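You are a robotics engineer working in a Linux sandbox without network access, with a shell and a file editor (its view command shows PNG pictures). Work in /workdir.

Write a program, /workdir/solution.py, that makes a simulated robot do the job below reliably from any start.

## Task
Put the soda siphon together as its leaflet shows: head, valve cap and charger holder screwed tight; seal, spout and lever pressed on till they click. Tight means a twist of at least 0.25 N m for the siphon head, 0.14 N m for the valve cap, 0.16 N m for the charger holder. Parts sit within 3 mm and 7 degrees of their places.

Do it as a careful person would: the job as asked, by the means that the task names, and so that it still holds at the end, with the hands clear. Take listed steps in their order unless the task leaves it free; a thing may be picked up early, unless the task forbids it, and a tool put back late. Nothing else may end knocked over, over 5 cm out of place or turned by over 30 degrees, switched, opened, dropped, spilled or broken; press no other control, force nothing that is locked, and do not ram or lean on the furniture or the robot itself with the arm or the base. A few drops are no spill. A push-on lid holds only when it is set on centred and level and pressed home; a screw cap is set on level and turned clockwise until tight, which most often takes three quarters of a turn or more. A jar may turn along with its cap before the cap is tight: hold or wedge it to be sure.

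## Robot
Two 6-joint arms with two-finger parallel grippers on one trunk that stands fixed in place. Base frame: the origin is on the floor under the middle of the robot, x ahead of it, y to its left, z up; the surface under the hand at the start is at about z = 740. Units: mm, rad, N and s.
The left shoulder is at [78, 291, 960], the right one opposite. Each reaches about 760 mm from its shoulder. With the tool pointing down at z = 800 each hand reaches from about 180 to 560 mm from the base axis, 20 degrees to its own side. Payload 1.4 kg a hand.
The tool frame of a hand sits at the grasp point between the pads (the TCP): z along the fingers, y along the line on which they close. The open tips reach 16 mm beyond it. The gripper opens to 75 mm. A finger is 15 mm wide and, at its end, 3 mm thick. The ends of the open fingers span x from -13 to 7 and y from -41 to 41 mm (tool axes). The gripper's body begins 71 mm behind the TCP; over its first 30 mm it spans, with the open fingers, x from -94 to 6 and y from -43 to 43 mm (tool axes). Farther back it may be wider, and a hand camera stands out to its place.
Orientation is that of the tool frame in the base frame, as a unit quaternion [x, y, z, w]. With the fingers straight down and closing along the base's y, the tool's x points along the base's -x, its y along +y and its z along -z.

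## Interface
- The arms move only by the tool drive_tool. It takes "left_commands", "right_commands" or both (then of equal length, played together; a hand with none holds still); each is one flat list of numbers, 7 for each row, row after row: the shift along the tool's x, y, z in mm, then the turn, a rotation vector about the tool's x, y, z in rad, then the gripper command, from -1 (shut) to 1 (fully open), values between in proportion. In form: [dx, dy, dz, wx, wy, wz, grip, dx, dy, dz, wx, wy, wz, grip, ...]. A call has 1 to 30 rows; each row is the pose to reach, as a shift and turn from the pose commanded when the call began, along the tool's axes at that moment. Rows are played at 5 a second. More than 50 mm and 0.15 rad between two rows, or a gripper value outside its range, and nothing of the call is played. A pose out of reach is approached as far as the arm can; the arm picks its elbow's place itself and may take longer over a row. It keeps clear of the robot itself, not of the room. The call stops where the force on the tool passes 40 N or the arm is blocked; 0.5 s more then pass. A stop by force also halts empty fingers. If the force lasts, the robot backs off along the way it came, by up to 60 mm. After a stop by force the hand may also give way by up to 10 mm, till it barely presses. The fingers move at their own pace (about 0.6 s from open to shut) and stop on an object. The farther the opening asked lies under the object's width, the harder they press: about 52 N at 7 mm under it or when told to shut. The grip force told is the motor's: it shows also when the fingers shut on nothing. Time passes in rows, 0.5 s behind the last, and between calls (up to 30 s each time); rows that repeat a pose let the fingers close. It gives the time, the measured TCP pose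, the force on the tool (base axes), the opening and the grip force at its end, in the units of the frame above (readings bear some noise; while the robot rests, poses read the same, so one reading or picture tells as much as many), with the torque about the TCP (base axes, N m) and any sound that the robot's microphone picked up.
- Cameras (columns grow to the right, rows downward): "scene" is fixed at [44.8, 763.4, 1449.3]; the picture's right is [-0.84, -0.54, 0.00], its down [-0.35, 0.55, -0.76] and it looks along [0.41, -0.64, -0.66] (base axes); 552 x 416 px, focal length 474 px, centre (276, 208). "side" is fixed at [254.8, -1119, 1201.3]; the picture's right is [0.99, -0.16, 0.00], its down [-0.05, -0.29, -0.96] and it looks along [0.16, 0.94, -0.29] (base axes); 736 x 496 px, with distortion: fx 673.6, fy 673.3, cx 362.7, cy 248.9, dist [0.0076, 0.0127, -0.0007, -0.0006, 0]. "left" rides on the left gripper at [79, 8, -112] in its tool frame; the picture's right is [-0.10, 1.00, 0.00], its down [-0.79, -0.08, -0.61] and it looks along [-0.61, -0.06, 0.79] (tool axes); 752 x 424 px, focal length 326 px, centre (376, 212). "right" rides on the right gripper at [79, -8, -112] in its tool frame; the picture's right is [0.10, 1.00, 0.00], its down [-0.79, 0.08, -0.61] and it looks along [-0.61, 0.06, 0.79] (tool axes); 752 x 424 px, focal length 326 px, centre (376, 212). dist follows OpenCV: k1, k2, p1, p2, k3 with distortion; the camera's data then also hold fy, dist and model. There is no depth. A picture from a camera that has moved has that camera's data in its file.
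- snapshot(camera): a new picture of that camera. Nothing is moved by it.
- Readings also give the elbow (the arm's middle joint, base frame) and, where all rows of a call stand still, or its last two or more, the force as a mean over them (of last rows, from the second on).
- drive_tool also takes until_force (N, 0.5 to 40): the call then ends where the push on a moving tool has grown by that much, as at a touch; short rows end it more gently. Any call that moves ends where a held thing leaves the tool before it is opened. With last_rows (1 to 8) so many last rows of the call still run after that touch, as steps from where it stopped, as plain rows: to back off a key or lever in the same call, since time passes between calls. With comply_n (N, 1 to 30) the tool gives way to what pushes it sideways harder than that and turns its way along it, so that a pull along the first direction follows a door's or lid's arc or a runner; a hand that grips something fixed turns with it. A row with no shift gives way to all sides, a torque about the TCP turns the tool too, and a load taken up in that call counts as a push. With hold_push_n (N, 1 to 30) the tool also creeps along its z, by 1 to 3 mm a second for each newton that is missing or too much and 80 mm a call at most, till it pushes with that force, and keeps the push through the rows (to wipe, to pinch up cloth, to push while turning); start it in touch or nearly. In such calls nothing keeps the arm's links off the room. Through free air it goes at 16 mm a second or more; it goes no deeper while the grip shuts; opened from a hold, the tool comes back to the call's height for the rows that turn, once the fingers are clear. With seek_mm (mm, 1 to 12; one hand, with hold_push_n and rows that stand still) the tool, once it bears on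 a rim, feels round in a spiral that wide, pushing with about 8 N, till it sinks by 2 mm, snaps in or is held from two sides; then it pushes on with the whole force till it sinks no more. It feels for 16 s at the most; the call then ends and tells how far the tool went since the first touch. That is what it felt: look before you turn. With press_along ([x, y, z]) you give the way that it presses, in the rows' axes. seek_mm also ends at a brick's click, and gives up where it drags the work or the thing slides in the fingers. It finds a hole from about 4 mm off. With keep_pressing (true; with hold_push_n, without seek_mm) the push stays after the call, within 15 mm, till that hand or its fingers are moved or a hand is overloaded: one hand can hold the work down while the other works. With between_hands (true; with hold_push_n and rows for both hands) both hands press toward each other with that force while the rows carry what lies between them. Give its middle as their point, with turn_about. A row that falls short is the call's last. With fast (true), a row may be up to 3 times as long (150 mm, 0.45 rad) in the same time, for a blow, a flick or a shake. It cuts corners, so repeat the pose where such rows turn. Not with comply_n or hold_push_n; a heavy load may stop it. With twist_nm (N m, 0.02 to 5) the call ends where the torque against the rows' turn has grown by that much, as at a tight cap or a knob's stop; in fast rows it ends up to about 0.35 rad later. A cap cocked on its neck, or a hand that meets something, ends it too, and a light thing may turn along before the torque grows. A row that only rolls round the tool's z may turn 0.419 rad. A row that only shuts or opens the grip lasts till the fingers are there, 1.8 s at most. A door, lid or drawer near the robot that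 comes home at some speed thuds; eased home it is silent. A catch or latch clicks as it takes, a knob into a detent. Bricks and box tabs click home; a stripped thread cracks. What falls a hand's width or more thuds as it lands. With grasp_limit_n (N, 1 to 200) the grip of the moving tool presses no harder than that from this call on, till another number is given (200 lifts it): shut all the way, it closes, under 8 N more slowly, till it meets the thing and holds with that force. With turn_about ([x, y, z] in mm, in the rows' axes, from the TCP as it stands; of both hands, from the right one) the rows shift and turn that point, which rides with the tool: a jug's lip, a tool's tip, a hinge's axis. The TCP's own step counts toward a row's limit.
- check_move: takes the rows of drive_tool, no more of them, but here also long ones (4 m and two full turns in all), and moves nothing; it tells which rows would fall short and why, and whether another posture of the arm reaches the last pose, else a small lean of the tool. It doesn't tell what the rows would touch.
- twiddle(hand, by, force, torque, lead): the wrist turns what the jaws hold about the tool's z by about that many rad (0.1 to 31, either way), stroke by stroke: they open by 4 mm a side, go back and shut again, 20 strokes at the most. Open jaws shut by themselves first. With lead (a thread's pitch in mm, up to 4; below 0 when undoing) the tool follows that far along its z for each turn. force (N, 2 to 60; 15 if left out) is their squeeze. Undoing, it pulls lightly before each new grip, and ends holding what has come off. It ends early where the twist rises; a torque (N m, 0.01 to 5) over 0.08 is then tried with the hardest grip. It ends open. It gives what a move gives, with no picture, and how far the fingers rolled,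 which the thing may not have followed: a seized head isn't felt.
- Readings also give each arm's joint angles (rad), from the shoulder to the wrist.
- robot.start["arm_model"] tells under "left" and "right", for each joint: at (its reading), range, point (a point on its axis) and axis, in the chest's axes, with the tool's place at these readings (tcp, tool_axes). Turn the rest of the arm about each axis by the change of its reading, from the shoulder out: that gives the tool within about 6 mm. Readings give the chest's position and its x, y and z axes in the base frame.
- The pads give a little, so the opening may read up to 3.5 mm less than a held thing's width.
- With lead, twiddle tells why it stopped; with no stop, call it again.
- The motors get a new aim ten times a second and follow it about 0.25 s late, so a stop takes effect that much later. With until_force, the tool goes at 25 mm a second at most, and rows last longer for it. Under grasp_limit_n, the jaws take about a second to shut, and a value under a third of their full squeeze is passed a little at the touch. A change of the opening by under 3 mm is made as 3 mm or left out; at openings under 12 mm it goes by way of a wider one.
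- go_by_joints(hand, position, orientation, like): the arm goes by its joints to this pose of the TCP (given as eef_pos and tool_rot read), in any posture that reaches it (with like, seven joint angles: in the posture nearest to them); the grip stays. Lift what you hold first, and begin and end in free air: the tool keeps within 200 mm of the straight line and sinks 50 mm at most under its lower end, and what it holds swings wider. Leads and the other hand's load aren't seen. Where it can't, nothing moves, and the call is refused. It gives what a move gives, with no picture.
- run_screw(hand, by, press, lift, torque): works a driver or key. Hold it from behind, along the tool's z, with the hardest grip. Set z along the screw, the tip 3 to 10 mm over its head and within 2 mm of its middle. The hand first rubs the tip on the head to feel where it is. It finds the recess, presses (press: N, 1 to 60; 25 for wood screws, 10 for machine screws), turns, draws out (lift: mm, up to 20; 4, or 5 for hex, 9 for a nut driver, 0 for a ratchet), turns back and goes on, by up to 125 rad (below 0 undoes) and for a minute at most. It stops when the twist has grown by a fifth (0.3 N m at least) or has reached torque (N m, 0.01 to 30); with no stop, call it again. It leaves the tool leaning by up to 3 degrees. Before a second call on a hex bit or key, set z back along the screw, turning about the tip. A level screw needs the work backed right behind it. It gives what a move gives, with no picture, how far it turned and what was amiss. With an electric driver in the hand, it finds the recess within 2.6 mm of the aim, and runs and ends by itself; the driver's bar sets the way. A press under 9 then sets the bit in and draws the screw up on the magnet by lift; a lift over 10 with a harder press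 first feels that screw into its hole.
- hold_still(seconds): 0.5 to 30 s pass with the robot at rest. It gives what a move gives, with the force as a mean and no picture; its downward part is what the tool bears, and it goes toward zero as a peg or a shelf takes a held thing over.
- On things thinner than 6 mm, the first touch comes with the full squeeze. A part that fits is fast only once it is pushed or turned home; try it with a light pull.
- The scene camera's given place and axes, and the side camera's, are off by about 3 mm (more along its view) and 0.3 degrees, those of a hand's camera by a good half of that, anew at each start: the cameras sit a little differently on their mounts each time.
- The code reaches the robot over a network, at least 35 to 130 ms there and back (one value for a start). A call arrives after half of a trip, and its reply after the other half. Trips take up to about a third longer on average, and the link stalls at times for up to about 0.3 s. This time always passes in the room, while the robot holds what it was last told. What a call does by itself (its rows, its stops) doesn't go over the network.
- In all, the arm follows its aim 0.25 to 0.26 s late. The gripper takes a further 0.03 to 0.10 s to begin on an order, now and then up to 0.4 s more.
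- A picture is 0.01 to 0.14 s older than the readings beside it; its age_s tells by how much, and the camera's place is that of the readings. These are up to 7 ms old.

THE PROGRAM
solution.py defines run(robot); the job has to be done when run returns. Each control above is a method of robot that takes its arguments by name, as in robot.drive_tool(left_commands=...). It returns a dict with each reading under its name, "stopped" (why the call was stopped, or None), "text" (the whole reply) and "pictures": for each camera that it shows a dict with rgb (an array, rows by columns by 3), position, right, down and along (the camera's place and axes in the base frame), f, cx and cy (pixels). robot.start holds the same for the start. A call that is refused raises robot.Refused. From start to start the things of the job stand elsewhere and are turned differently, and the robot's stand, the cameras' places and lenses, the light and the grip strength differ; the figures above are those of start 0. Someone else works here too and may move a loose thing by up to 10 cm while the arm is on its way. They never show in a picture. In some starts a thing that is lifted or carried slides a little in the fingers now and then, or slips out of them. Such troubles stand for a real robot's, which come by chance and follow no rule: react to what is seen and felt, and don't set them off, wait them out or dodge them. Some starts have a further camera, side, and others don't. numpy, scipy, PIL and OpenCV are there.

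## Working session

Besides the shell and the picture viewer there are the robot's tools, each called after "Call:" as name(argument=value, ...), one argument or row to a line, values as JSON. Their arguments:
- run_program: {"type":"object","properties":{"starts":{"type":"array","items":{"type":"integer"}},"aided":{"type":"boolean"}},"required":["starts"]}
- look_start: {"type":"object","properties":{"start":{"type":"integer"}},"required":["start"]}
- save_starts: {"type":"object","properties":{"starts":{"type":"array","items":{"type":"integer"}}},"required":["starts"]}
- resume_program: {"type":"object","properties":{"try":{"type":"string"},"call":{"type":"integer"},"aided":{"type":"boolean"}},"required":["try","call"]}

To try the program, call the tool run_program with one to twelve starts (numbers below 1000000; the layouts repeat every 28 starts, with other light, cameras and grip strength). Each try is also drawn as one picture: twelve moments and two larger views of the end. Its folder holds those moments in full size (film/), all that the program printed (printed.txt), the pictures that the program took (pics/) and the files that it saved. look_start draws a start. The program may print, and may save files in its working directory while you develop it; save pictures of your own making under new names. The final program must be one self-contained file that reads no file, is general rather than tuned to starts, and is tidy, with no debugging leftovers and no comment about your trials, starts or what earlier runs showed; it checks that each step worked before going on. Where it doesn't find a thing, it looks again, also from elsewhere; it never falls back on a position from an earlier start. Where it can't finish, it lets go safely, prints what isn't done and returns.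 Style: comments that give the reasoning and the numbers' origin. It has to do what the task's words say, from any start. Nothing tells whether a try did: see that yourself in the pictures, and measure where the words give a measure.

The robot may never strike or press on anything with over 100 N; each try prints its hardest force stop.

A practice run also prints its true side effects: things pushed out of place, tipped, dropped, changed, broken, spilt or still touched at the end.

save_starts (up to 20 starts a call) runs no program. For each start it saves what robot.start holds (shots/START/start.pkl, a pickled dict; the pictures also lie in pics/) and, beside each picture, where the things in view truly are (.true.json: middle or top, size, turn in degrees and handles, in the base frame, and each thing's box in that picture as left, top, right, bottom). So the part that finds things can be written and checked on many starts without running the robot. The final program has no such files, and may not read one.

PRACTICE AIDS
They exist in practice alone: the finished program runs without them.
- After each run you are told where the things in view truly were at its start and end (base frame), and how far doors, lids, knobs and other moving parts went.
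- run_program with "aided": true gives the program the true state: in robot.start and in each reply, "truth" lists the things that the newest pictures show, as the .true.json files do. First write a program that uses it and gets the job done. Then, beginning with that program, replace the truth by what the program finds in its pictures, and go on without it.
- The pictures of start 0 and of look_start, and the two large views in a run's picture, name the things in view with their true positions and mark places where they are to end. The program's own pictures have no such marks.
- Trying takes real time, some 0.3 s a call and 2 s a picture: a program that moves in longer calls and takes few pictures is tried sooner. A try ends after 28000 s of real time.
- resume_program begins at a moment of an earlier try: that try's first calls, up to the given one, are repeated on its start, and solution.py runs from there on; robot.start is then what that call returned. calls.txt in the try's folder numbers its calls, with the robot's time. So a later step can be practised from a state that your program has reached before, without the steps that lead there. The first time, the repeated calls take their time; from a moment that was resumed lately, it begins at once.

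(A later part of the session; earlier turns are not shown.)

```bash
cd /workdir && cat src/h_plans.py
```

```text
# ---------------------------------------------------------------------------
# Where each part goes, and how to hold it on the way
# ---------------------------------------------------------------------------

@dataclass
class Seat:
    parent: str
    T: np.ndarray  # the fitted part's pose on its parent
    entry: float  # how far above that it first meets anything
    rim: float = -99.0  # the height on the fitted part that fingers have to stay above
    loose: float = 0.0  # how far above its place it stands till it is screwed or pressed home
    droop: float = 5.0  # and by how many degrees it may lean till then


SEATS = {
    "collar": Seat("bottle", shift(z=157.8), 27.2),
    "sleeve": Seat("bottle", shift(z=129), 56, 56),
    "riser": Seat("bottle", shift(z=15.8), 172.3, 172.3),
    "gasket": Seat("bottle", shift(z=191.2), 5, -2, 2, 9),
    "head": Seat("bottle", shift(z=171), 28, loose=9),
    "piston": Seat("head", shift(z=40), 22, 22),
    "spring": Seat("head", shift(z=47.5), 28, 14.5),
    "cap": Seat("head", shift(z=52), 12, loose=4.5),
    "spout": Seat("head", pose(SPOUT_PIN) @ shift(z=40) @ turn("z", 180), 11.5, 0, 3, 12),
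    "seal": Seat("head", pose(INLET) @ shift(z=40), 9.5, 8.7, 3, 9),
    "charger": Seat("head", pose(INLET) @ shift(z=40), 9.7),
    "holder": Seat("head", pose(INLET) @ shift(z=40), 64, loose=6),
    "lever": Seat("head", pose(LEVER_PIN) @ shift(z=40) @ turn("z", -90), 11.5, 0, 3, 12),
}


@dataclass
class Hold:
    """A place where a part can be gripped."""
    frame: np.ndarray  # on the part, midway between the pads; they close along its y
    width: float
    round: bool = True  # whether they may as well close along any other line square to its z
    cost: float = 0.0


HOLDS = {
    "bottle": [Hold(shift(z=175), 35.2)],
    "collar": [Hold(shift(z=6), 56), Hold(shift(z=9), 56, cost=0.5)],
    "sleeve": [Hold(shift(z=57.4), 34.8), Hold(shift(z=46), 24.6, cost=1)],
    "riser": [Hold(shift(z=173.8), 31.6), Hold(shift(z=148), 8, cost=1)],
    "gasket": [Hold(shift(z=5), 34), Hold(shift(z=7), 34, cost=0.5)],
    "head": [Hold(shift(z=52), 22.4)],
    "piston": [Hold(shift(z=31), 4.8), Hold(shift(z=17), 4.8, cost=1)],
    "spring": [Hold(shift(z=12.5), 11.4), Hold(shift(z=15), 11.4)],
    "cap": [Hold(shift(z=9), 32)],
    "spout": [Hold(shift(z=10), 15.4)],
    "seal": [Hold(shift(z=10), 19), Hold(shift(z=11.7), 19)],
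    "charger": [Hold(shift(z=46), 17.6), Hold(shift(z=53), 17.6, cost=0.5)],
    "holder": [Hold(shift(z=48), 29.6)],
    "lever": [Hold(shift(z=38), 15.8), Hold(shift(z=20), 15.8), Hold(shift(62, 0, 40.6) @ turn("x", 90), 6.4, False, 1)],
}

PLAY = 7.0  # between each open finger and the part
BACK = 45.0  # the straight approach to a grasp
HOVER = 10.0  # above a part's entry, where the way through free air ends
SPINS = ROUND | {"head"}  # these may be set down turned any way about their own axis


@dataclass
class Grasp:
    hand: str
    T: np.ndarray  # the tool's pose on the part
    hold: Hold
    cost: float = 0.0

    @property
    def opening(self):
        return min(self.hold.width + 2 * PLAY, OPEN)


@dataclass
class Family:
    """Grasps between which a held part changes by no more than a spin that doesn't matter."""
    hold: Hold
    cost: float
    poses: np.ndarray


@functools.cache
def families(name):
    """All grasps in which the fingers meet a part only where they should."""
    found, (heights, backs, thick) = [], np.array(FINGER_SECTIONS[::-1]).T
    for hold, lean, depth in itertools.product(HOLDS[name], range(-170, 181, 10), (9, 6, 3.5)):
        poses = (hold.frame @ spins(10 if hold.round else 180) @ turn("y", -lean) @ DOWN @ shift(-1, 0, depth - 16))
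        tried = poses[:1] if name in ROUND else poses
        x, y, z = np.moveaxis((SHAPES[name].skin - tried[:, None, :3, 3]) @ tried[:, :3, :3], -1, 0)
        between = (x < 7) & (z < 17) & (x > np.interp(z, heights, backs) - 1)
        out = np.abs(y) - hold.width / 2
        bad = (between & (out > 0.5) & (out < PLAY + np.interp(z, heights, thick) + 3)) | ((z < -60) & (x < 15) & (x > -105))
        poses = poses[np.broadcast_to(~bad.any(axis=1), len(poses))]
        found += [Family(hold, hold.cost + (9 - depth) / 5, group)
                  for group in ([poses] if name in SPINS else poses[:, None]) if len(group)]
    return found


def strain(q, margin=0.05):
    """The cost of postures so near a limit of the arm."""
    spare = leeway(q)
    return np.where(spare < margin, np.inf, 25 * np.maximum(0.35 - spare, 0) ** 2)


def crowding(clearance, margin=2.5):
    return np.inf if clearance < margin else (NEAR - clearance) ** 2 / 60


def cheapest(costs, further, tries):
    """The least sum of a cost and a further one that is slow to reckon, and its index; None if all are infinite.

    It gives up after so many tries once something will do, else after five times as many.
    """
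    best, chosen = np.inf, None
    for count, index in enumerate(np.argsort(costs)):
        if costs[index] >= best or count >= tries * (5 if chosen is None else 1):
            break
        cost = costs[index] + further(index)
        if cost < best:
            best, chosen = cost, index
    return best, chosen


def release_height(name, T, width):
    """How far above its seat a part has to be let go, so that the fingers stay off the rim."""
    points = apply(T, hand_points("left", round(width), False)[0])
    tips = points[np.linalg.norm(points[:, :2], axis=1) < 22, 2].min(initial=999)
    return max(SEATS[name].rim + 1 - tips, SEATS[name].loose)


class Station:
    """A pose in which a part is taken or left, with what that costs in each of some families of grasps.

    A subclass tells which poses the tool passes through there, and what else speaks against a grasp.
    A plan keeps full margins; once the part is in hand, a small share of them has to do.
    """

    def __init__(self, planner, rooms, name, T, kinds, share=1.0):
        self.planner, self.rooms, self.name, self.T, self.kinds, self.known = planner, rooms, name, T, kinds, {}
        self.share, self.around = share, planner.bodies(name, *SIDE)
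        self.starts = np.cumsum([0] + [len(family.poses) for family in kinds])
        self.poses = np.concatenate([family.poses for family in kinds])
        bias = self.bias() + np.repeat(planner.whim(len(kinds)), np.diff(self.starts))
        fine, self.costs = np.isfinite(bias), {hand: bias.copy() for hand in rooms}
        way = self.way(fine)
        for hand, costs in self.costs.items():
            costs[fine] += strain(planner.posture(hand, way), 0.07 * share - 0.02).max(axis=0, initial=0)
            for degrees in self.pivots:
                costs[fine] += 2 * (leeway(planner.posture(hand, way[0] @ turn("y", degrees))) < 0)
        self.rough = np.array([np.minimum.reduceat(costs, self.starts[:-1]) for costs in self.costs.values()])

    def least(self, extra=0.0):
        """The cost of the best grasp of all, given extra costs by hand and family."""
        hands, count = list(self.rooms), len(self.kinds)
        return cheapest((self.rough + extra + [family.cost for family in self.kinds]).ravel(), lambda index: (
            self.best(hands[index // count], index % count)[0] - self.rough.flat[index]), 8)[0]

    def hidden(self, hand, T):
        """Whether something else stands between the hand's camera and its fingertips, which would then work blindly."""
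        eye, tips = apply(T @ shift(z=-18), camera_mount(hand)[:3, 3]), apply(T, (0, 0, 8))
        return cast(self.around, eye, unit(tips - eye)[None])[0][0] < math.dist(eye, tips) - 15

    def best(self, hand, kind):
        """The cost and the tool's pose on the part for the best of a family, the things around allowed for."""
        def further(index):
            clearance = NEAR
            for T in self.way([self.starts[kind] + index])[:, 0]:
                opening = min(self.kinds[kind].hold.width + 2 * self.play, OPEN)
                clearance = min(clearance, self.rooms[hand].clearance(T, self.planner.posture(hand, T), opening))
                if clearance < 2.5 * self.share:
                    break
            cost = crowding(clearance, 2.5 * self.share)
            return cost if np.isinf(cost) else cost + 4 * self.hidden(hand, self.T @ self.poses[self.starts[kind] + index])

        if (hand, kind) not in self.known:
            cost, index = cheapest(self.costs[hand][self.starts[kind]:self.starts[kind + 1]], further, 4)
            self.known[hand, kind] = cost, None if index is None else self.kinds[kind].poses[index]
        return self.known[hand, kind]


class OnTable(Station):
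    play, pivots = PLAY, ()

    def bias(self):
        """Best are fingers that point down and close on a level line."""
        tools = self.T @ self.poses
        slant, down = np.abs(tools[:, 2, 1]), -tools[:, 2, 2]
        tips = tools[:, 2] @ (6, 0, 16, 1)
        fine = (down > 0.25 * self.share) & (slant < 0.7 - 0.1 * self.share) & (tips > TABLE + 0.7 * self.share)
        return np.where(fine, 3 * slant + 2 * (1 - down), np.inf)

    def way(self, which):
        tools = self.T @ self.poses[which]
        return np.array([tools, tools @ shift(z=-BACK / 2), tools @ shift(z=-BACK), shift(z=25) @ tools])


class OnSeat(Station):
    play, pivots = 3.0, (-7, 7)  # the hand has to make up for a part that pivots between the pads

    def bias(self):
        self.low = np.repeat([release_height(self.name, family.poses[0], family.hold.width) for family in self.kinds],
                             np.diff(self.starts))
        # The part has to be well inside its seat's mouth before it is let go.
        seat = SEATS[self.name]
        limit = max((seat.rim if seat.rim > 0 else seat.entry) - 1.5 - 3 * self.share, seat.loose)
        return np.where(self.low <= limit, self.low / 15, np.inf)

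    def way(self, which):
        tools, entry = self.T @ self.poses[which], SEATS[self.name].entry
        low = tools.copy()
        low[:, 2, 3] += self.low[which] + 3
        return np.array([low, low @ shift(z=-15), low @ shift(z=-35), shift(z=entry / 2 + HOVER) @ tools,
                         shift(z=entry + HOVER) @ tools])


def rough_transfer(start, end):
    """Hands by families: the cost of taking a part from one station to another, the things around left aside."""
    return start.rough + end.rough + [family.cost for family in start.kinds]


def transfer(start, end):
    """The best grasp that takes a part from one station to another, or None."""
    hands, count = list(start.rooms), len(start.kinds)

    def further(index):
        row, kind = divmod(index, count)
        there = end.best(hands[row], kind)[0] - end.rough[row, kind]
        return there if np.isinf(there) else there + start.best(hands[row], kind)[0] - start.rough[row, kind]

    cost, index = cheapest(rough_transfer(start, end).ravel(), further, 30)
    if index is not None:
        hand, kind = hands[index // count], index % count
        return Grasp(hand, start.best(hand, kind)[1], start.kinds[kind].hold, cost)


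class Planner(Arms):
    def __init__(self, robot):
        super().__init__(robot)
        self.setbacks = 0

    def whim(self, count):
        """Costs by chance, which grow with each setback in a step, so that what failed isn't just repeated."""
        return 0.5 * max(self.setbacks - 1, 0) * self.chance.random(count)

    def seat(self, name):
        return self.pose(SEATS[name].parent) @ SEATS[name].T

    def height(self, name):
        """How far a part is above its seat."""
        return (inv(self.seat(name)) @ self.pose(name))[2, 3]

    def astray(self, name):
        """The way sideways that would centre a part on its seat. One that goes into a bore counts at its mouth."""
        level = max(SEATS[name].rim - self.height(name), 0)
        return (apply(self.seat(name), (0, 0, level + self.height(name))) - apply(self.pose(name), (0, 0, level)))[:2]

    def over_seat(self, name):
        return name in SEATS and np.linalg.norm(self.astray(name)) < 15

    def rooms(self, *but):
        """What each arm has to keep clear of while the other is parked."""
        return {hand: Room(self, hand, OTHER[hand], *but) for hand in SIDE}

    def free_spots(self, name):
        """Places on bare table with room for a thing, well apart, the best first."""
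        free = cKDTree(np.vstack([apply(self.pose(other), SHAPES[other].skin)[:, :2]
                                  for other in self.things() if other != name])).query(PLACES)[0]
        radius = 45 if name == "bottle" else SHAPES[name].radius
        costs = np.maximum(65 + radius - free, 0) ** 2 / 900
        costs += np.linalg.norm((PLACES - (320 if name == "bottle" else 390, 0)) * (1, 0.8), axis=2) / 40
        if name == "bottle":
            # Up at the head, the fingers can point down only within 385 mm of a shoulder.
            costs += np.maximum(np.linalg.norm(np.abs(PLACES) - shoulder("left")[:2], axis=2) - 370, 0) / 15
        costs[(np.minimum(free, depth_within(self.vacant)) < radius + 15) | (PLACES[..., 0] < 250)] = np.inf
        while np.isfinite(costs).any():
            spot = PLACES.reshape(-1, 2)[costs.argmin()]
            costs[np.linalg.norm(PLACES - spot, axis=2) < 90] = np.inf
            yield spot

    def plan(self, name, share=1.0, roll=0, good=6):
        """The grasp in which to lift a part, and the station to set it down at first if no good grasp also fits it.

        With a roll, the hand comes at the part askew by so many degrees, and the closing pads tilt it to suit.
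        """
        rooms, kinds = self.rooms(), families(name)
        askew = [Family(family.hold, family.cost, family.poses @ turn("z", roll)) for family in kinds]
        here = OnTable(self, rooms, name, self.pose(name), askew, share)
        seat = OnSeat(self, rooms, name, self.seat(name), kinds, share)
        direct = transfer(here, seat)
        if direct and direct.cost < good:
            return direct, None
        stops = [OnTable(self, rooms, name, resting(name, tilt, *spot, degrees), kinds)
                 for spot in itertools.islice(self.free_spots(name), 5) for tilt in SETTLED[name]
                 for degrees in ([0] if name in SPINS and tilt % 180 == 0 else range(0, 360, 30))]

        def further(index):
            with self.supposing(name, stops[index].T):
                stops[index].rooms = self.rooms()
            legs = transfer(here, stops[index]), transfer(stops[index], seat)
            return sum(leg.cost if leg else np.inf for leg in legs) - rough[index]

        rough = np.array([rough_transfer(here, stop).min() + rough_transfer(stop, seat).min() for stop in stops])
        cost, index = cheapest(rough, further, 6)
        # Setting a part down on the way has to be worth it.
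        if index is None or (direct and direct.cost < cost / 2 + 3):
            return direct, None
        return transfer(here, stops[index]), stops[index]

    def low_way(self, hand, goal):
        """Tool poses that take the bottle to a goal low over the table, and round other things where they can.

        It is tall and heavy: should it slip, it stays upright only if it lands flat and from a small height.
        """
        start, places, tops = self.pose(hand), PLACES.reshape(-1, 2), 30.0 * (depth_within(self.vacant) < 45).ravel()
        for name in set(self.things()) - {"bottle"}:
            near = cKDTree(apply(self.pose(name), SHAPES[name].skin)[:, :2]).query(places)[0] < 45 + 15
            tops[near] = np.maximum(tops[near], highest(name, self.pose(name)) - TABLE)
        grid, ends = cKDTree(places), np.array([(T @ self.local["bottle"])[:3, 3] for T in (start, goal)])
        (first, last), far = grid.query(ends[:, :2])[1], np.linalg.norm(places - shoulder(hand)[:2], axis=1)
        costs = 1 + 4 * (tops > 0) + tops / 8 + np.abs(far - np.clip(far, min(far[[first, last]]), max(far[[first, last]]))) / 8
        steps = grid.sparse_distance_matrix(grid, 1.5 * CELL).multiply(costs)
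        path, before = [first], dijkstra(steps, indices=last, return_predecessors=True)[1]
        while path[-1] != last:
            path.append(before[path[-1]])
        # It rises before it comes to a thing, and the grid's corners are rounded.
        feet = np.c_[places[path], TABLE + 20 + maximum_filter1d(tops[path], 5)]
        feet = np.vstack([ends[0], uniform_filter1d(feet, 5, axis=0, mode="nearest"), ends[1]])
        poses = [pose(foot, blend(start, goal, k / (len(feet) - 1)) @ self.local["bottle"]) @ inv(self.local["bottle"])
                 for k, foot in enumerate(feet)]
        room, postures = Room(self, hand), self.posture(hand, np.array(poses))
        clear = all(room.clearance(T, q, self.opening[hand]) > 5 for T, q in zip(poses, postures))
        return poses if clear and leeway(postures).min() > 0 else None

    def view(self, hand, spot, radius, across, drop=0):
        """Takes a hand's camera to see a spot well, at a wide angle to other lines of sight; tells whether it could."""
        # A large thing is seen from farther off, and one on the table also from higher up, clear of its neighbours.
        low = spot[2] < TABLE + 60
        others, wide, steepness = self.bodies(*SIDE), max(radius - 35, 0) / 3 + 6 * low, 55 if low else 30
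        worker = gripper(OTHER[hand], shift(z=-min(drop, 12)) @ self.pose(OTHER[hand]), self.opening[OTHER[hand]])
        targets = spot + np.mgrid[-1:2, -1:2, -1:2].reshape(3, -1).T * (radius / 2, radius / 2, 5)
        # The spot is put in the upper half of the picture, which the fingers leave free.
        fars, holds = zip(*[(far, shift(z=-far) @ turn("z", roll) @ turn("x", -up) @ turn("y", aside)
                             @ inv(camera_mount(hand))) for far in np.array((150, 190, 240, 310)) + 9 * wide
                            for roll in range(0, 360, 30) for aside, up in ((0, 14), (-20, 12), (20, 12))])
        poses, costs = [], []
        for around, down in itertools.product(range(0, 360, 15), (12, 22, 35, 50, 65)):
            sight = turn("z", around) @ turn("y", 90 + down)
            eye = spot - 200 * sight[:3, 2]
            rays, lengths = unit(targets - eye), np.linalg.norm(targets - eye, axis=1)
            hidden = (cast(others, eye, rays)[0] < lengths - 2 * radius) | (cast(worker, eye, rays)[0] < lengths)
            cost = 5 * hidden.mean() + abs(down - steepness) / (30 if low else 50)
            cost += sum(2.5 * (unit(line[:2]) @ unit(sight[:2, 2])) ** 2 for line in across)
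            poses.extend(pose(spot) @ sight @ holds)
            costs.extend(cost + np.array(fars) / 80)
        room, postures = Room(self, hand, drop=drop), self.posture(hand, np.array(poses))

        def further(index):
            clearance = room.clearance(poses[index], postures[index], OPEN, True) - wide
            return np.inf if clearance < 18 else max(35 - clearance, 0) / 20

        costs = costs + strain(postures, 0.1) + self.whim(len(costs))
        for _ in range(4):
            if (index := cheapest(costs, further, 200)[1]) is None:
                break
            try:
                self.travel(hand, poses[index], OPEN, (20, 20))
                return True
            except NoWay:
                costs[np.abs(postures - postures[index]).max(axis=1) < 0.6] = np.inf
        return False
```

```bash
cd /workdir && sed -n 1,256p src/i_skills.py
```

```text
# ---------------------------------------------------------------------------
# Looking, picking up and setting down
# ---------------------------------------------------------------------------

# These six views of each hand cover the table in reach, and their turns show the wrist's errors.
SURVEY = [(290, 190, 1010, 0, -2), (380, 220, 1030, 0, 14), (470, 220, 1050, 0, 30), (400, 90, 1000, 80, 0),
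          (430, 330, 1000, -80, 0), (330, 300, 995, 90, -12)]
SQUEEZE = {"riser": 20, "gasket": 10, "seal": 4, "spring": 10}  # N; thin plastic, rubber and the spring would give


class Hands(Planner):
    def __init__(self, robot):
        super().__init__(robot)
        self.held = dict.fromkeys(SIDE)  # the Hold that each hand grips
        self.set_on = set()  # parts that were last let go on their seats
        self.presumed = set()  # those of them that weren't seen there, but nowhere else either

    def load(self, hand):
        return next((name for name in self.things() if self.parent[name] == hand), None)

    def look(self, hands, *wanted):
        """Takes pictures and learns from all in them. Tells which things were seen in place and which missed."""
        pictures, seen = [self.snap(hand) for hand in hands], {}
        on_head = [name for name in wanted if self.parent[name] == "head"]
        for name in set(on_head) - SPINS:
            if min(self.grip.values()) > 0:  # shut fingers hold it still, and would pass for its edges
                self.find_swing(name, pictures)
        # A fit of the spring in its tower would take the tower's edges for its own.
        sunk = {"spring"} & {name for name in on_head if self.height(name) < 9}
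        for picture in pictures:
            for name, there in self.see(picture, set(wanted) - sunk).items():
                seen[name] = there or seen.get(name, False)
        if sunk or ("spring" in on_head and not seen.get("spring")):
            seen["spring"] = self.find_spring(pictures)
        return seen

    def miss(self, name):
        self.strayed.add(name)
        return Trouble(f"the {name} isn't where it was")

    def park(self, hand):
        goal = aimed(hand, *PARKED)
        if np.linalg.norm(gap(self.pose(hand), goal)[:3]) > 30:
            self.travel(hand, goal)

    def survey(self):
        """Pictures of the whole table. Every survey after the first takes them from a little elsewhere."""
        pictures, aside = [], np.array([40, 60, 15, 25, 5]) * bool(self.support)
        for hand in SIDE:
            self.park(hand)
        for hand in [hand for hand in SIDE if not self.held[hand]]:
            for view in SURVEY:
                goal = aimed(hand, *(view + aside * self.chance.uniform(-1, 1, 5)))
                q = self.posture(hand, goal)
                if leeway(q) > 0 and Room(self, hand).clearance(goal, q, OPEN, True) > 20:
                    self.travel(hand, goal, OPEN)
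                    pictures.append(self.snap(hand))
                    self.see_fingers(pictures[-1])
                    self.see(pictures[-1], [])
            self.park(hand)
        return pictures

    def close_views(self, hand, spot, radius):
        """Goes on to each of two views of a spot that lie at a wide angle."""
        across = []
        self.park(OTHER[hand])
        for _ in range(2):
            if self.view(hand, spot, radius, across):
                yield
                across = [spot - self.pose(hand + " eye")[:3, 3]]

    def free_hand(self, spot):
        hand = "left" if spot[1] > 0 else "right"
        return OTHER[hand] if self.held[hand] else hand

    def inspect(self, name):
        """Seeks a thing in close pictures of where it was thought to be."""
        self.strayed.add(name)
        spot, pictures = apply(self.pose(name), SHAPES[name].middle), []
        hand, stack = self.free_hand(spot), name in self.parent.values()
        for _ in self.close_views(hand, spot + 40 * stack * UP, SHAPES[name].radius):
            pictures.append(self.snap(hand))
            self.see(pictures[-1], [])
        if pictures and stack:
            self.find_siphon(pictures)
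        elif pictures:
            self.find(pictures, [name], spot)

    def seek(self, name):
        """Looks for a thing where it last was, then all over the table. What shows but faintly gets a close look."""
        if name in self.parent:
            self.inspect(name)
        if name in self.strayed and name not in self.parent.values():
            self.find(self.survey(), [name])
            if name not in self.strayed and self.support[name] < 0.6:
                self.inspect(name)
        if name in self.strayed:
            if name not in self.set_on:
                raise Trouble(f"the {name} is nowhere to be seen")
            self.expect(name, 1)
            self.strayed.remove(name)
            self.presumed.add(name)

    def expect(self, name, doubt):
        """Takes a part to be on its seat, for want of better knowledge."""
        seat = SEATS[name]
        spread = sigmas((1, 1, 1 + seat.loose / 2), 2) * doubt
        self.add(name, seat.parent, seat.T @ shift(z=seat.loose / 2), np.diag(spread ** 2))
        self.set_on.add(name)

    def lose(self, name):
        """Notes that a part has left the fingers: into its seat if it was over that, else somewhere on the table."""
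        self.held[self.parent[name]] = None
        if self.over_seat(name):
            self.expect(name, 2.5)
        else:
            T = resting(name, RESTS[name][0], *self.pose(name)[:2, 3], 0)
            self.add(name, None, T, resting_spread(name, T, 5, 5))
            self.strayed.add(name)

    def begin(self):
        """Finds all things on the table."""
        for hand in SIDE:
            x, y, z = self.read[hand][:3, 3]
            if z < 985 and self.floor > TABLE:
                self.slide(hand, pose((min(x, 400), y, 990), self.read[hand]))
        if self.floor > TABLE:
            pictures = self.survey()
            # The boldest things set the cameras right. The leaflet comes next, as its print may pass for a small part.
            self.find(pictures, list(CUES)[:7])
            if "bottle" in self.strayed:
                raise Trouble("the bottle is nowhere to be seen")
            self.find_leaflet(pictures)
            self.find_table(pictures)
            self.find(pictures)
            self.floor = TABLE
        for name in SEATS:
            if name in self.strayed or self.support[name] < 0.5:
                self.seek(name)
                self.support[name] = 1

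    def close_in(self, name, hand, T, opening, stops):
        """Brings a hand to the pose T on a thing, looking anew when it is so many mm from there."""
        anchors = {name} | ({"head"} if self.parent[name] == "head" else set())
        for back in stops:
            self.slide(hand, self.pose(name) @ T @ shift(z=-back))
            self.unsettle(name, 1 + back / 12)
            seen = self.look([hand], *anchors)
            if {seen[anchor] for anchor in anchors if anchor in seen} == {False}:
                raise self.miss(self.root(name))
            if self.grip[hand] != opening:
                self.fingers(hand, opening)
        goal = self.pose(name) @ T
        self.slide(hand, goal, 8)
        self.settle(hand, goal, within=0.7)

    def squeeze(self, name, hand, width, force):
        self.fingers(hand, 0, grasp_limit_n=force)
        if not self.grips(hand, width):
            raise self.miss(self.root(name))

    def grips(self, hand, width):
        """Whether the fingers have stopped on something so wide. The pads give by up to 3.5 mm."""
        return max(width - 5, 0.6) < self.opening[hand] < width + 3

    def pick(self, name, grasp):
        hand, lift, base = grasp.hand, 25, self.parent[name]
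        if base:
            lift = max(SEATS[name].entry + HOVER - self.height(name), 5)
        self.park(OTHER[hand])
        self.presumed.discard(name)
        near = self.pose(name) @ grasp.T @ shift(z=-BACK)
        roomy = Room(self, hand).clearance(near, self.posture(hand, near), OPEN) > 8
        self.travel(hand, near, OPEN if roomy else grasp.opening)
        self.close_in(name, hand, grasp.T, grasp.opening, (BACK, 18))
        self.squeeze(name, hand, grasp.hold.width, SQUEEZE.get(name, 200))
        # The pads centre the part between them and set its sides along them.
        pads = pose(apply(self.pose(name), grasp.hold.frame[:3, 3]), self.pose(hand))
        T, off = inv(pads) @ self.pose(name), apply(inv(self.pose(hand)), pads[:3, 3])[1]
        axis, spread = (T @ grasp.hold.frame)[:3, 2], sigmas((0.5, 0.2, 0.5), (0.5, 1.5, 0.5))
        if abs(axis[1]) > 0.14:
            T, spread = pose(R=swing(axis, axis * (1, 0, 1))) @ T, 4 * spread
        self.hang(name, hand, pads @ shift(y=-off) @ T, pads, (1, 0, 1, 1, 1, 1), spread)
        self.held[hand] = grasp.hold
        self.set_on.discard(name)
        if base and angle((T := self.pose(name))[:3, 2], UP) < 20:  # it would jam if it were drawn out leaning
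            self.slide(hand, pose(T[:3, 3], swing(T[:3, 2], UP) @ T[:3, :3]) @ inv(self.local[name]), 4)
        goal = shift(z=lift) @ self.pose(hand)
        self.slide(hand, goal, 8)
        self.settle(hand, goal, within=6)  # a load makes the wrist sag
        self.look([hand], name)

    def aim(self, kind, name, T):
        """The pose, spun as suits the arm, in which to leave a held part at a station; None if there is none."""
        hand, grasp = self.parent[name], inv(self.local[name])
        family = Family(self.held[hand], 0, spins(10 if name in SPINS else 360) @ grasp)
        _, best = kind(self, {hand: Room(self, hand, OTHER[hand])}, name, T, [family], 0.2).best(hand, 0)
        return None if best is None else T @ best @ inv(grasp)

    def let_go(self, name, parent, T, spread, play):
        hand = self.parent[name]
        self.fingers(hand, self.held[hand].width + 2 * play)
        self.add(name, parent, inv(self.pose(parent)) @ T, spread)
        self.held[hand] = None

    def set_down(self, name, T=None):
        """Puts a held thing on the table: at a pose if that can be done, else wherever it can."""
        # Where the fingers reach below it, it has to be let go a little above the table.
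        anywhere = (shift(z=lift) @ resting(name, tilt, *spot, degrees) for lift in (0, 3, 8, 18)
                    for spot in itertools.islice(self.free_spots(name), 5)
                    for tilt in RESTS[name] for degrees in range(0, 360, 360 if name in SPINS and tilt % 180 == 0 else 30))
        aims = (self.aim(OnTable, name, T) for T in itertools.chain([] if T is None else [T], anywhere))
        hand, T = self.parent[name], next((T for T in aims if T is not None), None)
        if T is None:
            raise Trouble(f"the {name} can't be set down")
        self.park(OTHER[hand])
        above = shift(z=25) @ T @ inv(self.local[name])
        if name == "bottle" and (poses := self.low_way(hand, above)):
            self.thread(hand, poses, 22)
        else:
            self.travel(hand, above)
        self.unsettle(name)
        self.look([hand], name)
        self.slide(hand, shift(z=4) @ T @ inv(self.local[name]), 8)
        self.step(hand, (lowest(name, T) - 1 - lowest(name, self.pose(name))) * UP, 1.5)
        off = gap(T, self.pose(name))[:3]
        if np.linalg.norm(off) > 15 or lowest(name, self.pose(name)) > lowest(name, T) + 7:
            self.vacant &= np.linalg.norm(PLACES - T[:2, 3], axis=2) > 30
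            self.step(hand, 30 * UP)
            raise Trouble(f"the {name} doesn't come down on the table")
        T = shift(*off[:2], TABLE - lowest(name, T)) @ T
        self.let_go(name, None, T, resting_spread(name, T, 4, 4), PLAY)
        self.withdraw(hand, BACK)
        self.loosen(hand, sigmas(2, 0.3))
        if not self.look([hand], name).get(name):
            self.seek(name)

    def hemming(self, spot):
        """The cost of the parts that would be hard to take, each in its turn, if the siphon were built at a spot."""
        cost = 0
        with contextlib.ExitStack() as stack:
            stack.enter_context(self.supposing("bottle", shift(*spot, TABLE)))
            for name in SEATS:
                cost += np.clip(OnTable(self, self.rooms(), name, self.pose(name), families(name)).least() - 6, 0, 15)
                stack.enter_context(self.supposing(name, self.seat(name)))
        return cost

    def move_bottle(self):
        """Stands the bottle where both arms can work on it, and it is in the way of as little as may be."""
        if self.parent["bottle"]:
            return self.set_down("bottle")
        rooms, kinds, spots = self.rooms(), families("bottle"), list(itertools.islice(self.free_spots("bottle"), 6))
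        here, *stations = [OnTable(self, rooms, "bottle", T, kinds)
                           for T in [self.pose("bottle")] + [shift(*spot, TABLE) for spot in spots]]
```

```bash
cd /workdir && sed -n 325,454p src/i_skills.py; cat src/j_fasten.py
```

```text
        other = OTHER[hand]
        lines = [spot - self.pose(each + " eye")[:3, 3] for each in [hand] + [other, other] * anew]
        self.view(other, spot, 12, lines, drop)

    def carry(self, name):
        """Takes a held part to just above its entry, with the other hand watching."""
        hand, entry, T = self.parent[name], SEATS[name].entry, self.aim(OnSeat, name, self.seat(name))
        if T is None:
            self.set_down(name)
            raise Trouble(f"the {name} can't be fitted as it was held")
        self.park(OTHER[hand])
        self.travel(hand, self.tool_for(name, entry + HOVER + 3, spun=T))
        self.watch(hand, apply(T, (0, 0, entry + 3)), self.height(name))

    def sight(self, name, doubt):
        """Looks with both cameras at a held part and its seat, which may both have moved; tells whether the part shows."""
        hand, base = self.parent[name], SEATS[name].parent
        pictures = [self.snap(hand), self.snap(OTHER[hand])]
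        for share in (doubt, 3, 6):
            self.unsettle(name, share)
            self.unsettle(base, share / 2)
            seen = [self.see(picture, (name, base)) for picture in pictures]
            part, seat = ({each.get(thing) for each in seen} - {None} for thing in (name, base))
            if False not in part and seat != {False}:
                break
        if seat == {False}:
            raise self.miss("bottle")
        if part == {False} or angle(self.pose(name)[:3, 2], UP) > 12:
            raise Trouble(f"the {name} has turned in the fingers")
        return True in part

    def lower(self, name, goal, aside):
        """Lowers a held part towards a height above its seat; tells whether it got there.

        The arm is a spring of 1 to 3 N/mm, so a part that is caught shows as a lag behind the command, as a force,
        or by being pushed aside. Short steps keep all that small: 2 N sideways would tip the bottle.
        """
        hand, entry, lag, forces = self.parent[name], SEATS[name].entry, -1.0, []  # friction takes up the first mm
        while (now := self.height(name)) > goal + 0.6:
            way = self.astray(name) + aside[:2]
            if np.linalg.norm(way) > 2.5 and len(forces) > 1 and now < entry + 1:
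                return False
            down = 1.5 if now > entry - 4 or now < goal + 3 or lag > 1 else 8 if goal + 16 < now < entry - 16 else 2.5
            if entry + 1 < now < entry + 3.5 and np.linalg.norm(way) > 0.7 and len(forces) < 5:
                down = 0.5  # it waits above the rim till it is centred
            reply = self.step(hand, (*np.clip(0.7 * way, -1.2, 1.2) * (lag < 1), -down), max(down / 3, 1.6))
            lag = max(0.8 * lag + down - (now - self.height(name)), 0)
            forces.append(reply[hand + "_ft_force"][2])
            if lag > 2.3 or (len(forces) > 2 and forces[-1] > np.median(forces[:-1]) + 4):
                return False
        return True

    def insert(self, name):
        """Pecks at a seat till the part goes in as far as the fingers allow.

        The closest fits have 0.4 mm of play, and both the pictures and each move are off by about as much. So a
        part that is caught is lifted and tried again close by, in a widening pattern and with other views of it.
        """
        hand, seat = self.parent[name], SEATS[name]
        level, shows = seat.entry, self.sight(name, 1.5)
        self.slide(hand, self.tool_for(name, level + HOVER), 6)
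        for peck in range(16):
            if peck % 4 == 3 or not shows:
                self.slide(hand, self.tool_for(name, seat.entry + HOVER), 6)
                self.watch(hand, apply(self.seat(name), (0, 0, seat.entry + 3)), self.height(name), True)
                level = seat.entry
            aside = 0.17 * math.sqrt(peck) * turn("z", 137.5 * peck)[:3, 0]
            self.slide(hand, self.tool_for(name, level + 4.5, aside), 4)
            shows = self.sight(name, 0.6 if peck else 0.3)
            if not shows and level == seat.entry:
                continue
            self.slide(hand, self.tool_for(name, level + 4, aside), 4)
            goal = release_height(name, inv(self.local[name]), self.held[hand].width)
            # A part that is deep in a bore may as well drop the last bit.
            enough = min(goal + max(seat.rim / 14, 2), (seat.rim if seat.rim > 0 else seat.entry) - 1)
            if self.lower(name, goal, aside) or self.height(name) < enough:
                # A light part may have been pushed up between the pads instead.
                self.sight(name, 1)
                if self.height(name) < enough and np.linalg.norm(self.astray(name)) < 2.7:
                    return
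            self.step(hand, 4 * UP, 2)
            level, shows = min(self.height(name) + 8, seat.entry), True
        raise Trouble(f"the {name} doesn't go in")

    def proud(self, name):
        """How far above its seat a part stands that has been set on but not yet fastened."""
        return 0 if name in CLICKS and self.clicked else SEATS[name].loose

    def release(self, name):
        """Lets a part go in its seat, and checks that it stays there."""
        hand = self.parent[name]
        T = self.tool_for(name, self.proud(name)) @ self.local[name]
        # A spout or lever droops by 6 degrees on its pin, and may swing on it.
        spread = sigmas((0.7, 0.7, 2), (1.5, 1.5, 3) if name in SPINS else (2, 5, 0))
        wide = min(self.held[hand].width + 2 * PLAY, OPEN)
        roomy = Room(self, hand).clearance(self.pose(hand), self.q[hand], wide) > 4
        self.let_go(name, SEATS[name].parent, T, np.diag(spread ** 2), PLAY if roomy else 3)
        self.set_on.add(name)
        self.withdraw(hand, 35)
        self.check(name, [hand, OTHER[hand]])

    def sits(self, name, hands):
        """Whether a part is seen to be set on as it should, or is hidden in its seat."""
        def looks():
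            if hands:
                yield hands
                self.loosen(name, sigmas((1.5, 1.5, 5), 5))
                yield hands
            spot = apply(self.seat(name), (0, 0, SEATS[name].entry))
            hand = self.free_hand(spot)
            for _ in self.close_views(hand, spot, 15):
                yield [hand]

        shown = False
        for cameras in looks():
            seen = self.look(cameras, name, SEATS[name].parent).get(name)
            shown, off = seen or (shown and seen is None), inv(self.seat(name)) @ self.pose(name)
            # A part on its way home is no worse off than one that has just been set on.
            if ((seen is not False or name in self.presumed) and np.abs(off[:2, 3]).max() < 2.7
                    and -2.7 < off[2, 3] < self.proud(name) + 2.7 and angle(off[:3, 2], UP) < SEATS[name].droop):
                self.seated.add(name)
                return True
        self.seated.discard(name)
        if not shown:
            self.strayed.add(name)
        return False

    def check(self, name, hands):
        if not self.sits(name, hands):
            raise Trouble(f"the {name} doesn't sit as it should")


# ---------------------------------------------------------------------------
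# Screwing and pressing
# ---------------------------------------------------------------------------

# Where each screwed part is gripped, and the twist (N m) that the task asks for.
THREADS = {"head": (Hold(shift(z=53), 22.4), 0.25), "cap": (Hold(shift(z=11), 32), 0.14),
           "holder": (Hold(shift(z=62), 29.6), 0.16)}
# Where each part that clicks is pressed. Spout and lever are gripped, since they lock at whatever bearing they have
# when they click. The seal ends flush with its ring, so the fingertips, 10 mm apart, just bear on it.
CLICKS = {"spout": Hold(shift(z=13), 15.4, False), "seal": Hold(shift(z=9.7), 10), "lever": Hold(shift(z=39), 15.8, False)}


def from_above(middle, degrees, lean, depth):
    """Tool poses that lean about the pads' line, with the fingertips so deep beyond a point."""
    return pose(middle) @ np.array([turn("z", a) for a in degrees]) @ turn("y", -lean) @ DOWN @ shift(-1, 0, depth - 16)


class Fastener(Fitter):
    def downward(self, hand, force):
        """A push from the fingertips that ends well within the bottle's foot, and so can't tip it."""
        way = self.pose("bottle")[:3, 3] - apply(self.pose(hand), (0, 0, 12))
        return force * unit(way * (0.7, 0.7, 1))

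    def stroke(self, name, degrees=None):
        """The cost, hand, first tool pose on the seat, and sweep of the best stroke that turns a screwed part.

        With degrees, it is the whole siphon that is to turn so far, with this part for a handle.
        """
        hold, options = THREADS[name][0], []
        middle = apply(self.seat(name) @ shift(z=self.height(name) if name in self.seated else 0), hold.frame[:3, 3])
        axis = self.pose("bottle")[:3, 3] if degrees else middle
        sweeps = np.arange(0, min(degrees or 150, 150) + 10, 10)
        turns = pose(axis) @ np.array([turn("z", -a) for a in sweeps]) @ pose(-axis)
        for hand, room in self.rooms(name).items():
            for lean in (10, 15, 20, 25, 35):
                firsts = from_above(middle, range(0, 360, 10), lean, 8)
                poses = turns[:, None] @ firsts
                postures = self.posture(hand, np.array([poses, shift(z=-10) @ poses, poses @ shift(z=-20)]))
                free = leeway(postures).min(axis=0) > 0.08
                clear = [within and room.clearance(T, q, hold.width + 2 * PLAY) > 3
                         for T, q, within in zip(firsts, postures[0, 0], free[0])]
                free &= [np.roll(clear, 0 if degrees else k) for k in range(len(sweeps))]
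                sweep = 10 * free.cumprod(axis=0).sum(axis=0) - 10
                if sweep.max() >= min(40, sweeps[-1]):
                    first = np.flatnonzero(sweep == sweep.max())
                    options.append(((sweeps[-1] - sweep.max()) / 30 + lean / 15, hand,
                                    inv(self.seat(name)) @ firsts[first[len(first) // 2]], sweep.max()))
        return min(options, key=lambda option: option[0], default=(np.inf, None, None, 0))

    def reach(self, name, hand, T, opening):
        """Takes a hand to 20 mm short of a pose on the siphon."""
        if hand is None:
            raise Trouble(f"no hand can get at the {name}")
        self.park(OTHER[hand])
        self.travel(hand, (self.seat if name in SPINS else self.pose)(name) @ T @ shift(z=-20), opening)

    def turn_siphon(self, degrees):
        """Turns the siphon clockwise on the table by its topmost screwed part, which can't come loose that way."""
        name = [name for name in THREADS if name in self.done][-1]
        width = THREADS[name][0].width
        while degrees > 7:
            _, hand, T, sweep = self.stroke(name, degrees)
            self.reach(name, hand, T, width + 2 * PLAY)
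            self.close_in(name, hand, inv(self.pose(name)) @ self.seat(name) @ T, width + 2 * PLAY, (20,))
            self.squeeze(name, hand, width, 200)
            before = self.pose("head")
            turned = self.spin(hand, self.pose("bottle")[:3, 3], min(sweep, degrees))
            self.local["bottle"] = self.local["bottle"] @ turn("z", -turned)
            self.fingers(hand, width + 2 * PLAY)
            self.withdraw(hand, 25)
            self.loosen("bottle", sigmas((3, 3, 0), (0, 0, 5)))
            seen = self.look([hand], name, "head")
            if not (seen.get(name) or seen.get("head")):
                raise self.miss("bottle")
            degrees -= max((-heading((inv(before) @ self.pose("head"))[:3, 0]) + 20) % 360 - 20, 5)

    def screw(self, name):
        """Screws a part down, stroke by stroke. All three threads take three turns."""
        (hold, torque), seat = THREADS[name], SEATS[name]
        _, hand, T, sweep = self.stroke(name)
        self.reach(name, hand, T, hold.width + 2 * PLAY)
        first, total = (self.seat(name) @ T)[:3, :3], 0
        while total < 1500:
            middle = apply(self.pose(name), hold.frame[:3, 3])
            grasp = inv(self.pose(name)) @ pose(middle, first) @ shift(-1, 0, 8 - 16)
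            self.close_in(name, hand, grasp, hold.width + 2 * PLAY, (0,) if total else (20, 0))
            self.squeeze(name, hand, hold.width, 200)
            # Pressed on the table, the bottle stands a twist of 0.025 N m for each newton.
            self.bear(hand, self.downward(hand, 12))
            middle = apply(self.pose(name), hold.frame[:3, 3])
            turned, tight = self.spin(hand, middle, sweep, twist_nm=0.15), False
            if self.last["stopped"]:
                more, tight = self.tighten(hand, middle, torque)
                turned += more
            self.bear(hand, np.zeros(3))
            self.fingers(hand, hold.width + 2 * PLAY)
            sunk = min(seat.loose * turned / 1080, self.height(name))
            self.local[name] = self.local[name] @ shift(z=-sunk) @ turn("z", -turned)
            self.loosen(name, sigmas((0, 0, 0.3), (0, 0, 5)))
            self.unsettle(name, 3 if tight else 2)
            if tight:
                self.withdraw(hand, 25)
            self.look([hand], name, "head")
            if tight and self.height(name) < seat.loose / 2:
                return
            if tight:
                raise Trouble(f"the {name} jams before it is home")
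            self.spin(hand, middle, -turned)
            total += max(turned, 30)
        self.seated.discard(name)
        raise Trouble(f"the thread of the {name} doesn't take")

    def tighten(self, hand, middle, torque):
        """Twists in small steps up to twice the torque. Tells how far that went and whether the torque was reached.

        The joints' friction puts up to 0.15 N m into the reading, and the bottle turns along before it can do harm.
        """
        self.bear(hand, self.downward(hand, 7 + 55 * torque))
        turned, most = 0, 0
        for _ in range(8):
            turned += self.spin(hand, middle, 2)
            most = max(most, self.last[hand + "_ft_torque"][2])
            if most > 2 * torque + 0.1:
                break
        turned += self.spin(hand, middle, -2)
        return turned, most > torque + 0.15

    def pressing(self, name):
        """The cost, hand and tool pose on the seat that suit pressing a part home."""
        hold, options = CLICKS[name], []
        middle = apply(self.seat(name), hold.frame[:3, 3])
        bearings = np.arange(0, 360, 15 if hold.round else 180) + heading(self.seat(name)[:3, 0])
        poses = np.concatenate([from_above(middle, bearings, lean, 0) for lean in range(-15, 36, 5)])
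        poses = poses @ (shift(x=-0.3) if hold.round else shift(z=7))
        line = unit((self.pose("bottle")[:3, 3] - middle) * (0.7, 0.7, 1))
        # A part that has swung on its pin is gripped as it stands, and turned back.
        swung = self.pose(name) @ inv(self.seat(name)) if name in self.seated and not hold.round else pose()
        above, met = shift(z=4) @ poses, shift(z=4) @ swung @ poses
        ways = np.array([above, met, met @ shift(z=-20), above @ shift(z=-20), shift(z=-15) @ poses])
        for hand, room in self.rooms(name).items():
            postures = self.posture(hand, ways)
            # The wrist is soft, so it had best lie on the line of the push.
            wrists = poses[:, :3] @ np.r_[-WRIST_TO_TCP, 1] - middle
            costs = strain(postures, 0.1).max(axis=0) + np.linalg.norm(np.cross(wrists, line), axis=1) / 25
            opening = hold.width + (0 if hold.round else 2 * PLAY)
            cost, index = cheapest(costs + self.whim(len(costs)), lambda k: crowding(min(
                room.clearance(T, q, opening) for T, q in zip(ways[:3, k], postures[:3, k]))), 20)
            if index is not None:
                options.append((cost, hand, inv(self.seat(name)) @ poses[index]))
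        return min(options, key=lambda option: option[0], default=(np.inf, None, None))

    def press(self, name):
        hold, (_, hand, T) = CLICKS[name], self.pressing(name)
        opening = hold.width + (0 if hold.round else 2 * PLAY)
        self.reach(name, hand, T, opening)
        self.watch(hand, apply(self.pose(name), hold.frame[:3, 3]), 25)
        self.unsettle(name, 2)
        self.look([hand, OTHER[hand]], name, "head")
        if hold.round:
            above = shift(z=self.height(name) + 3)
            self.close_in(name, hand, inv(self.pose(name)) @ self.seat(name) @ above @ T, opening, (4,))
            self.step(hand, -3 * UP, 1)
        else:
            self.close_in(name, hand, T, opening, (8,))
            self.squeeze(name, hand, hold.width, 200)
            self.straighten(name, hand)
        self.push(hand)
        self.fingers(hand, opening)
        self.withdraw(hand, 25)
        if self.clicked:
            self.local[name] = self.local[name] @ shift(z=-self.height(name))
        self.loosen(name, sigmas((0.2, 0.2, 1.5), 2))
        self.unsettle(name, 2)
        if not self.clicked:
            self.check(name, [hand, OTHER[hand]])
            raise Trouble(f"the {name} doesn't click")
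        self.look([hand, OTHER[hand]], name, "head")

    def straighten(self, name, hand):
        """Sets a gripped part upright on its pin and turns it to its bearing."""
        for turns in range(5):
            self.loosen(name, sigmas(0.2, (2, 2, 1)))
            self.unsettle(name, 0.5)
            seen = self.look([hand, OTHER[hand]], name, "head").get(name)
            off = gap(self.pose(name), self.seat(name)) * (0, 0, 0, 1, 1, 1)
            if seen and np.abs(off / sigmas(1, (3, 3, 1.5))).max() < 1 + turns / 4:
                return
            straight = nudge(self.pose(name), off)
            self.slide(hand, straight @ inv(self.pose(name)) @ self.pose(hand), 4)
            self.local[name] = inv(self.pose("head")) @ straight
        raise Trouble(f"the {name} doesn't come to point the right way")

    def push(self, hand):
        """Pushes ever harder till something clicks, staying under the robot's force stop at 40 N."""
        start, way = apply(self.pose(hand), (0, 0, 16)), self.downward(hand, 1)
        for force in range(6, 60, 3):
            reply = self.bear(hand, force * way)
            slid = np.linalg.norm((apply(self.pose(hand), (0, 0, 16)) - start)[:2]) > 12
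            if self.clicked or slid or reply["stopped"] or np.linalg.norm(reply[hand + "_ft_force"]) > 37:
                break
        self.bear(hand, np.zeros(3))
```

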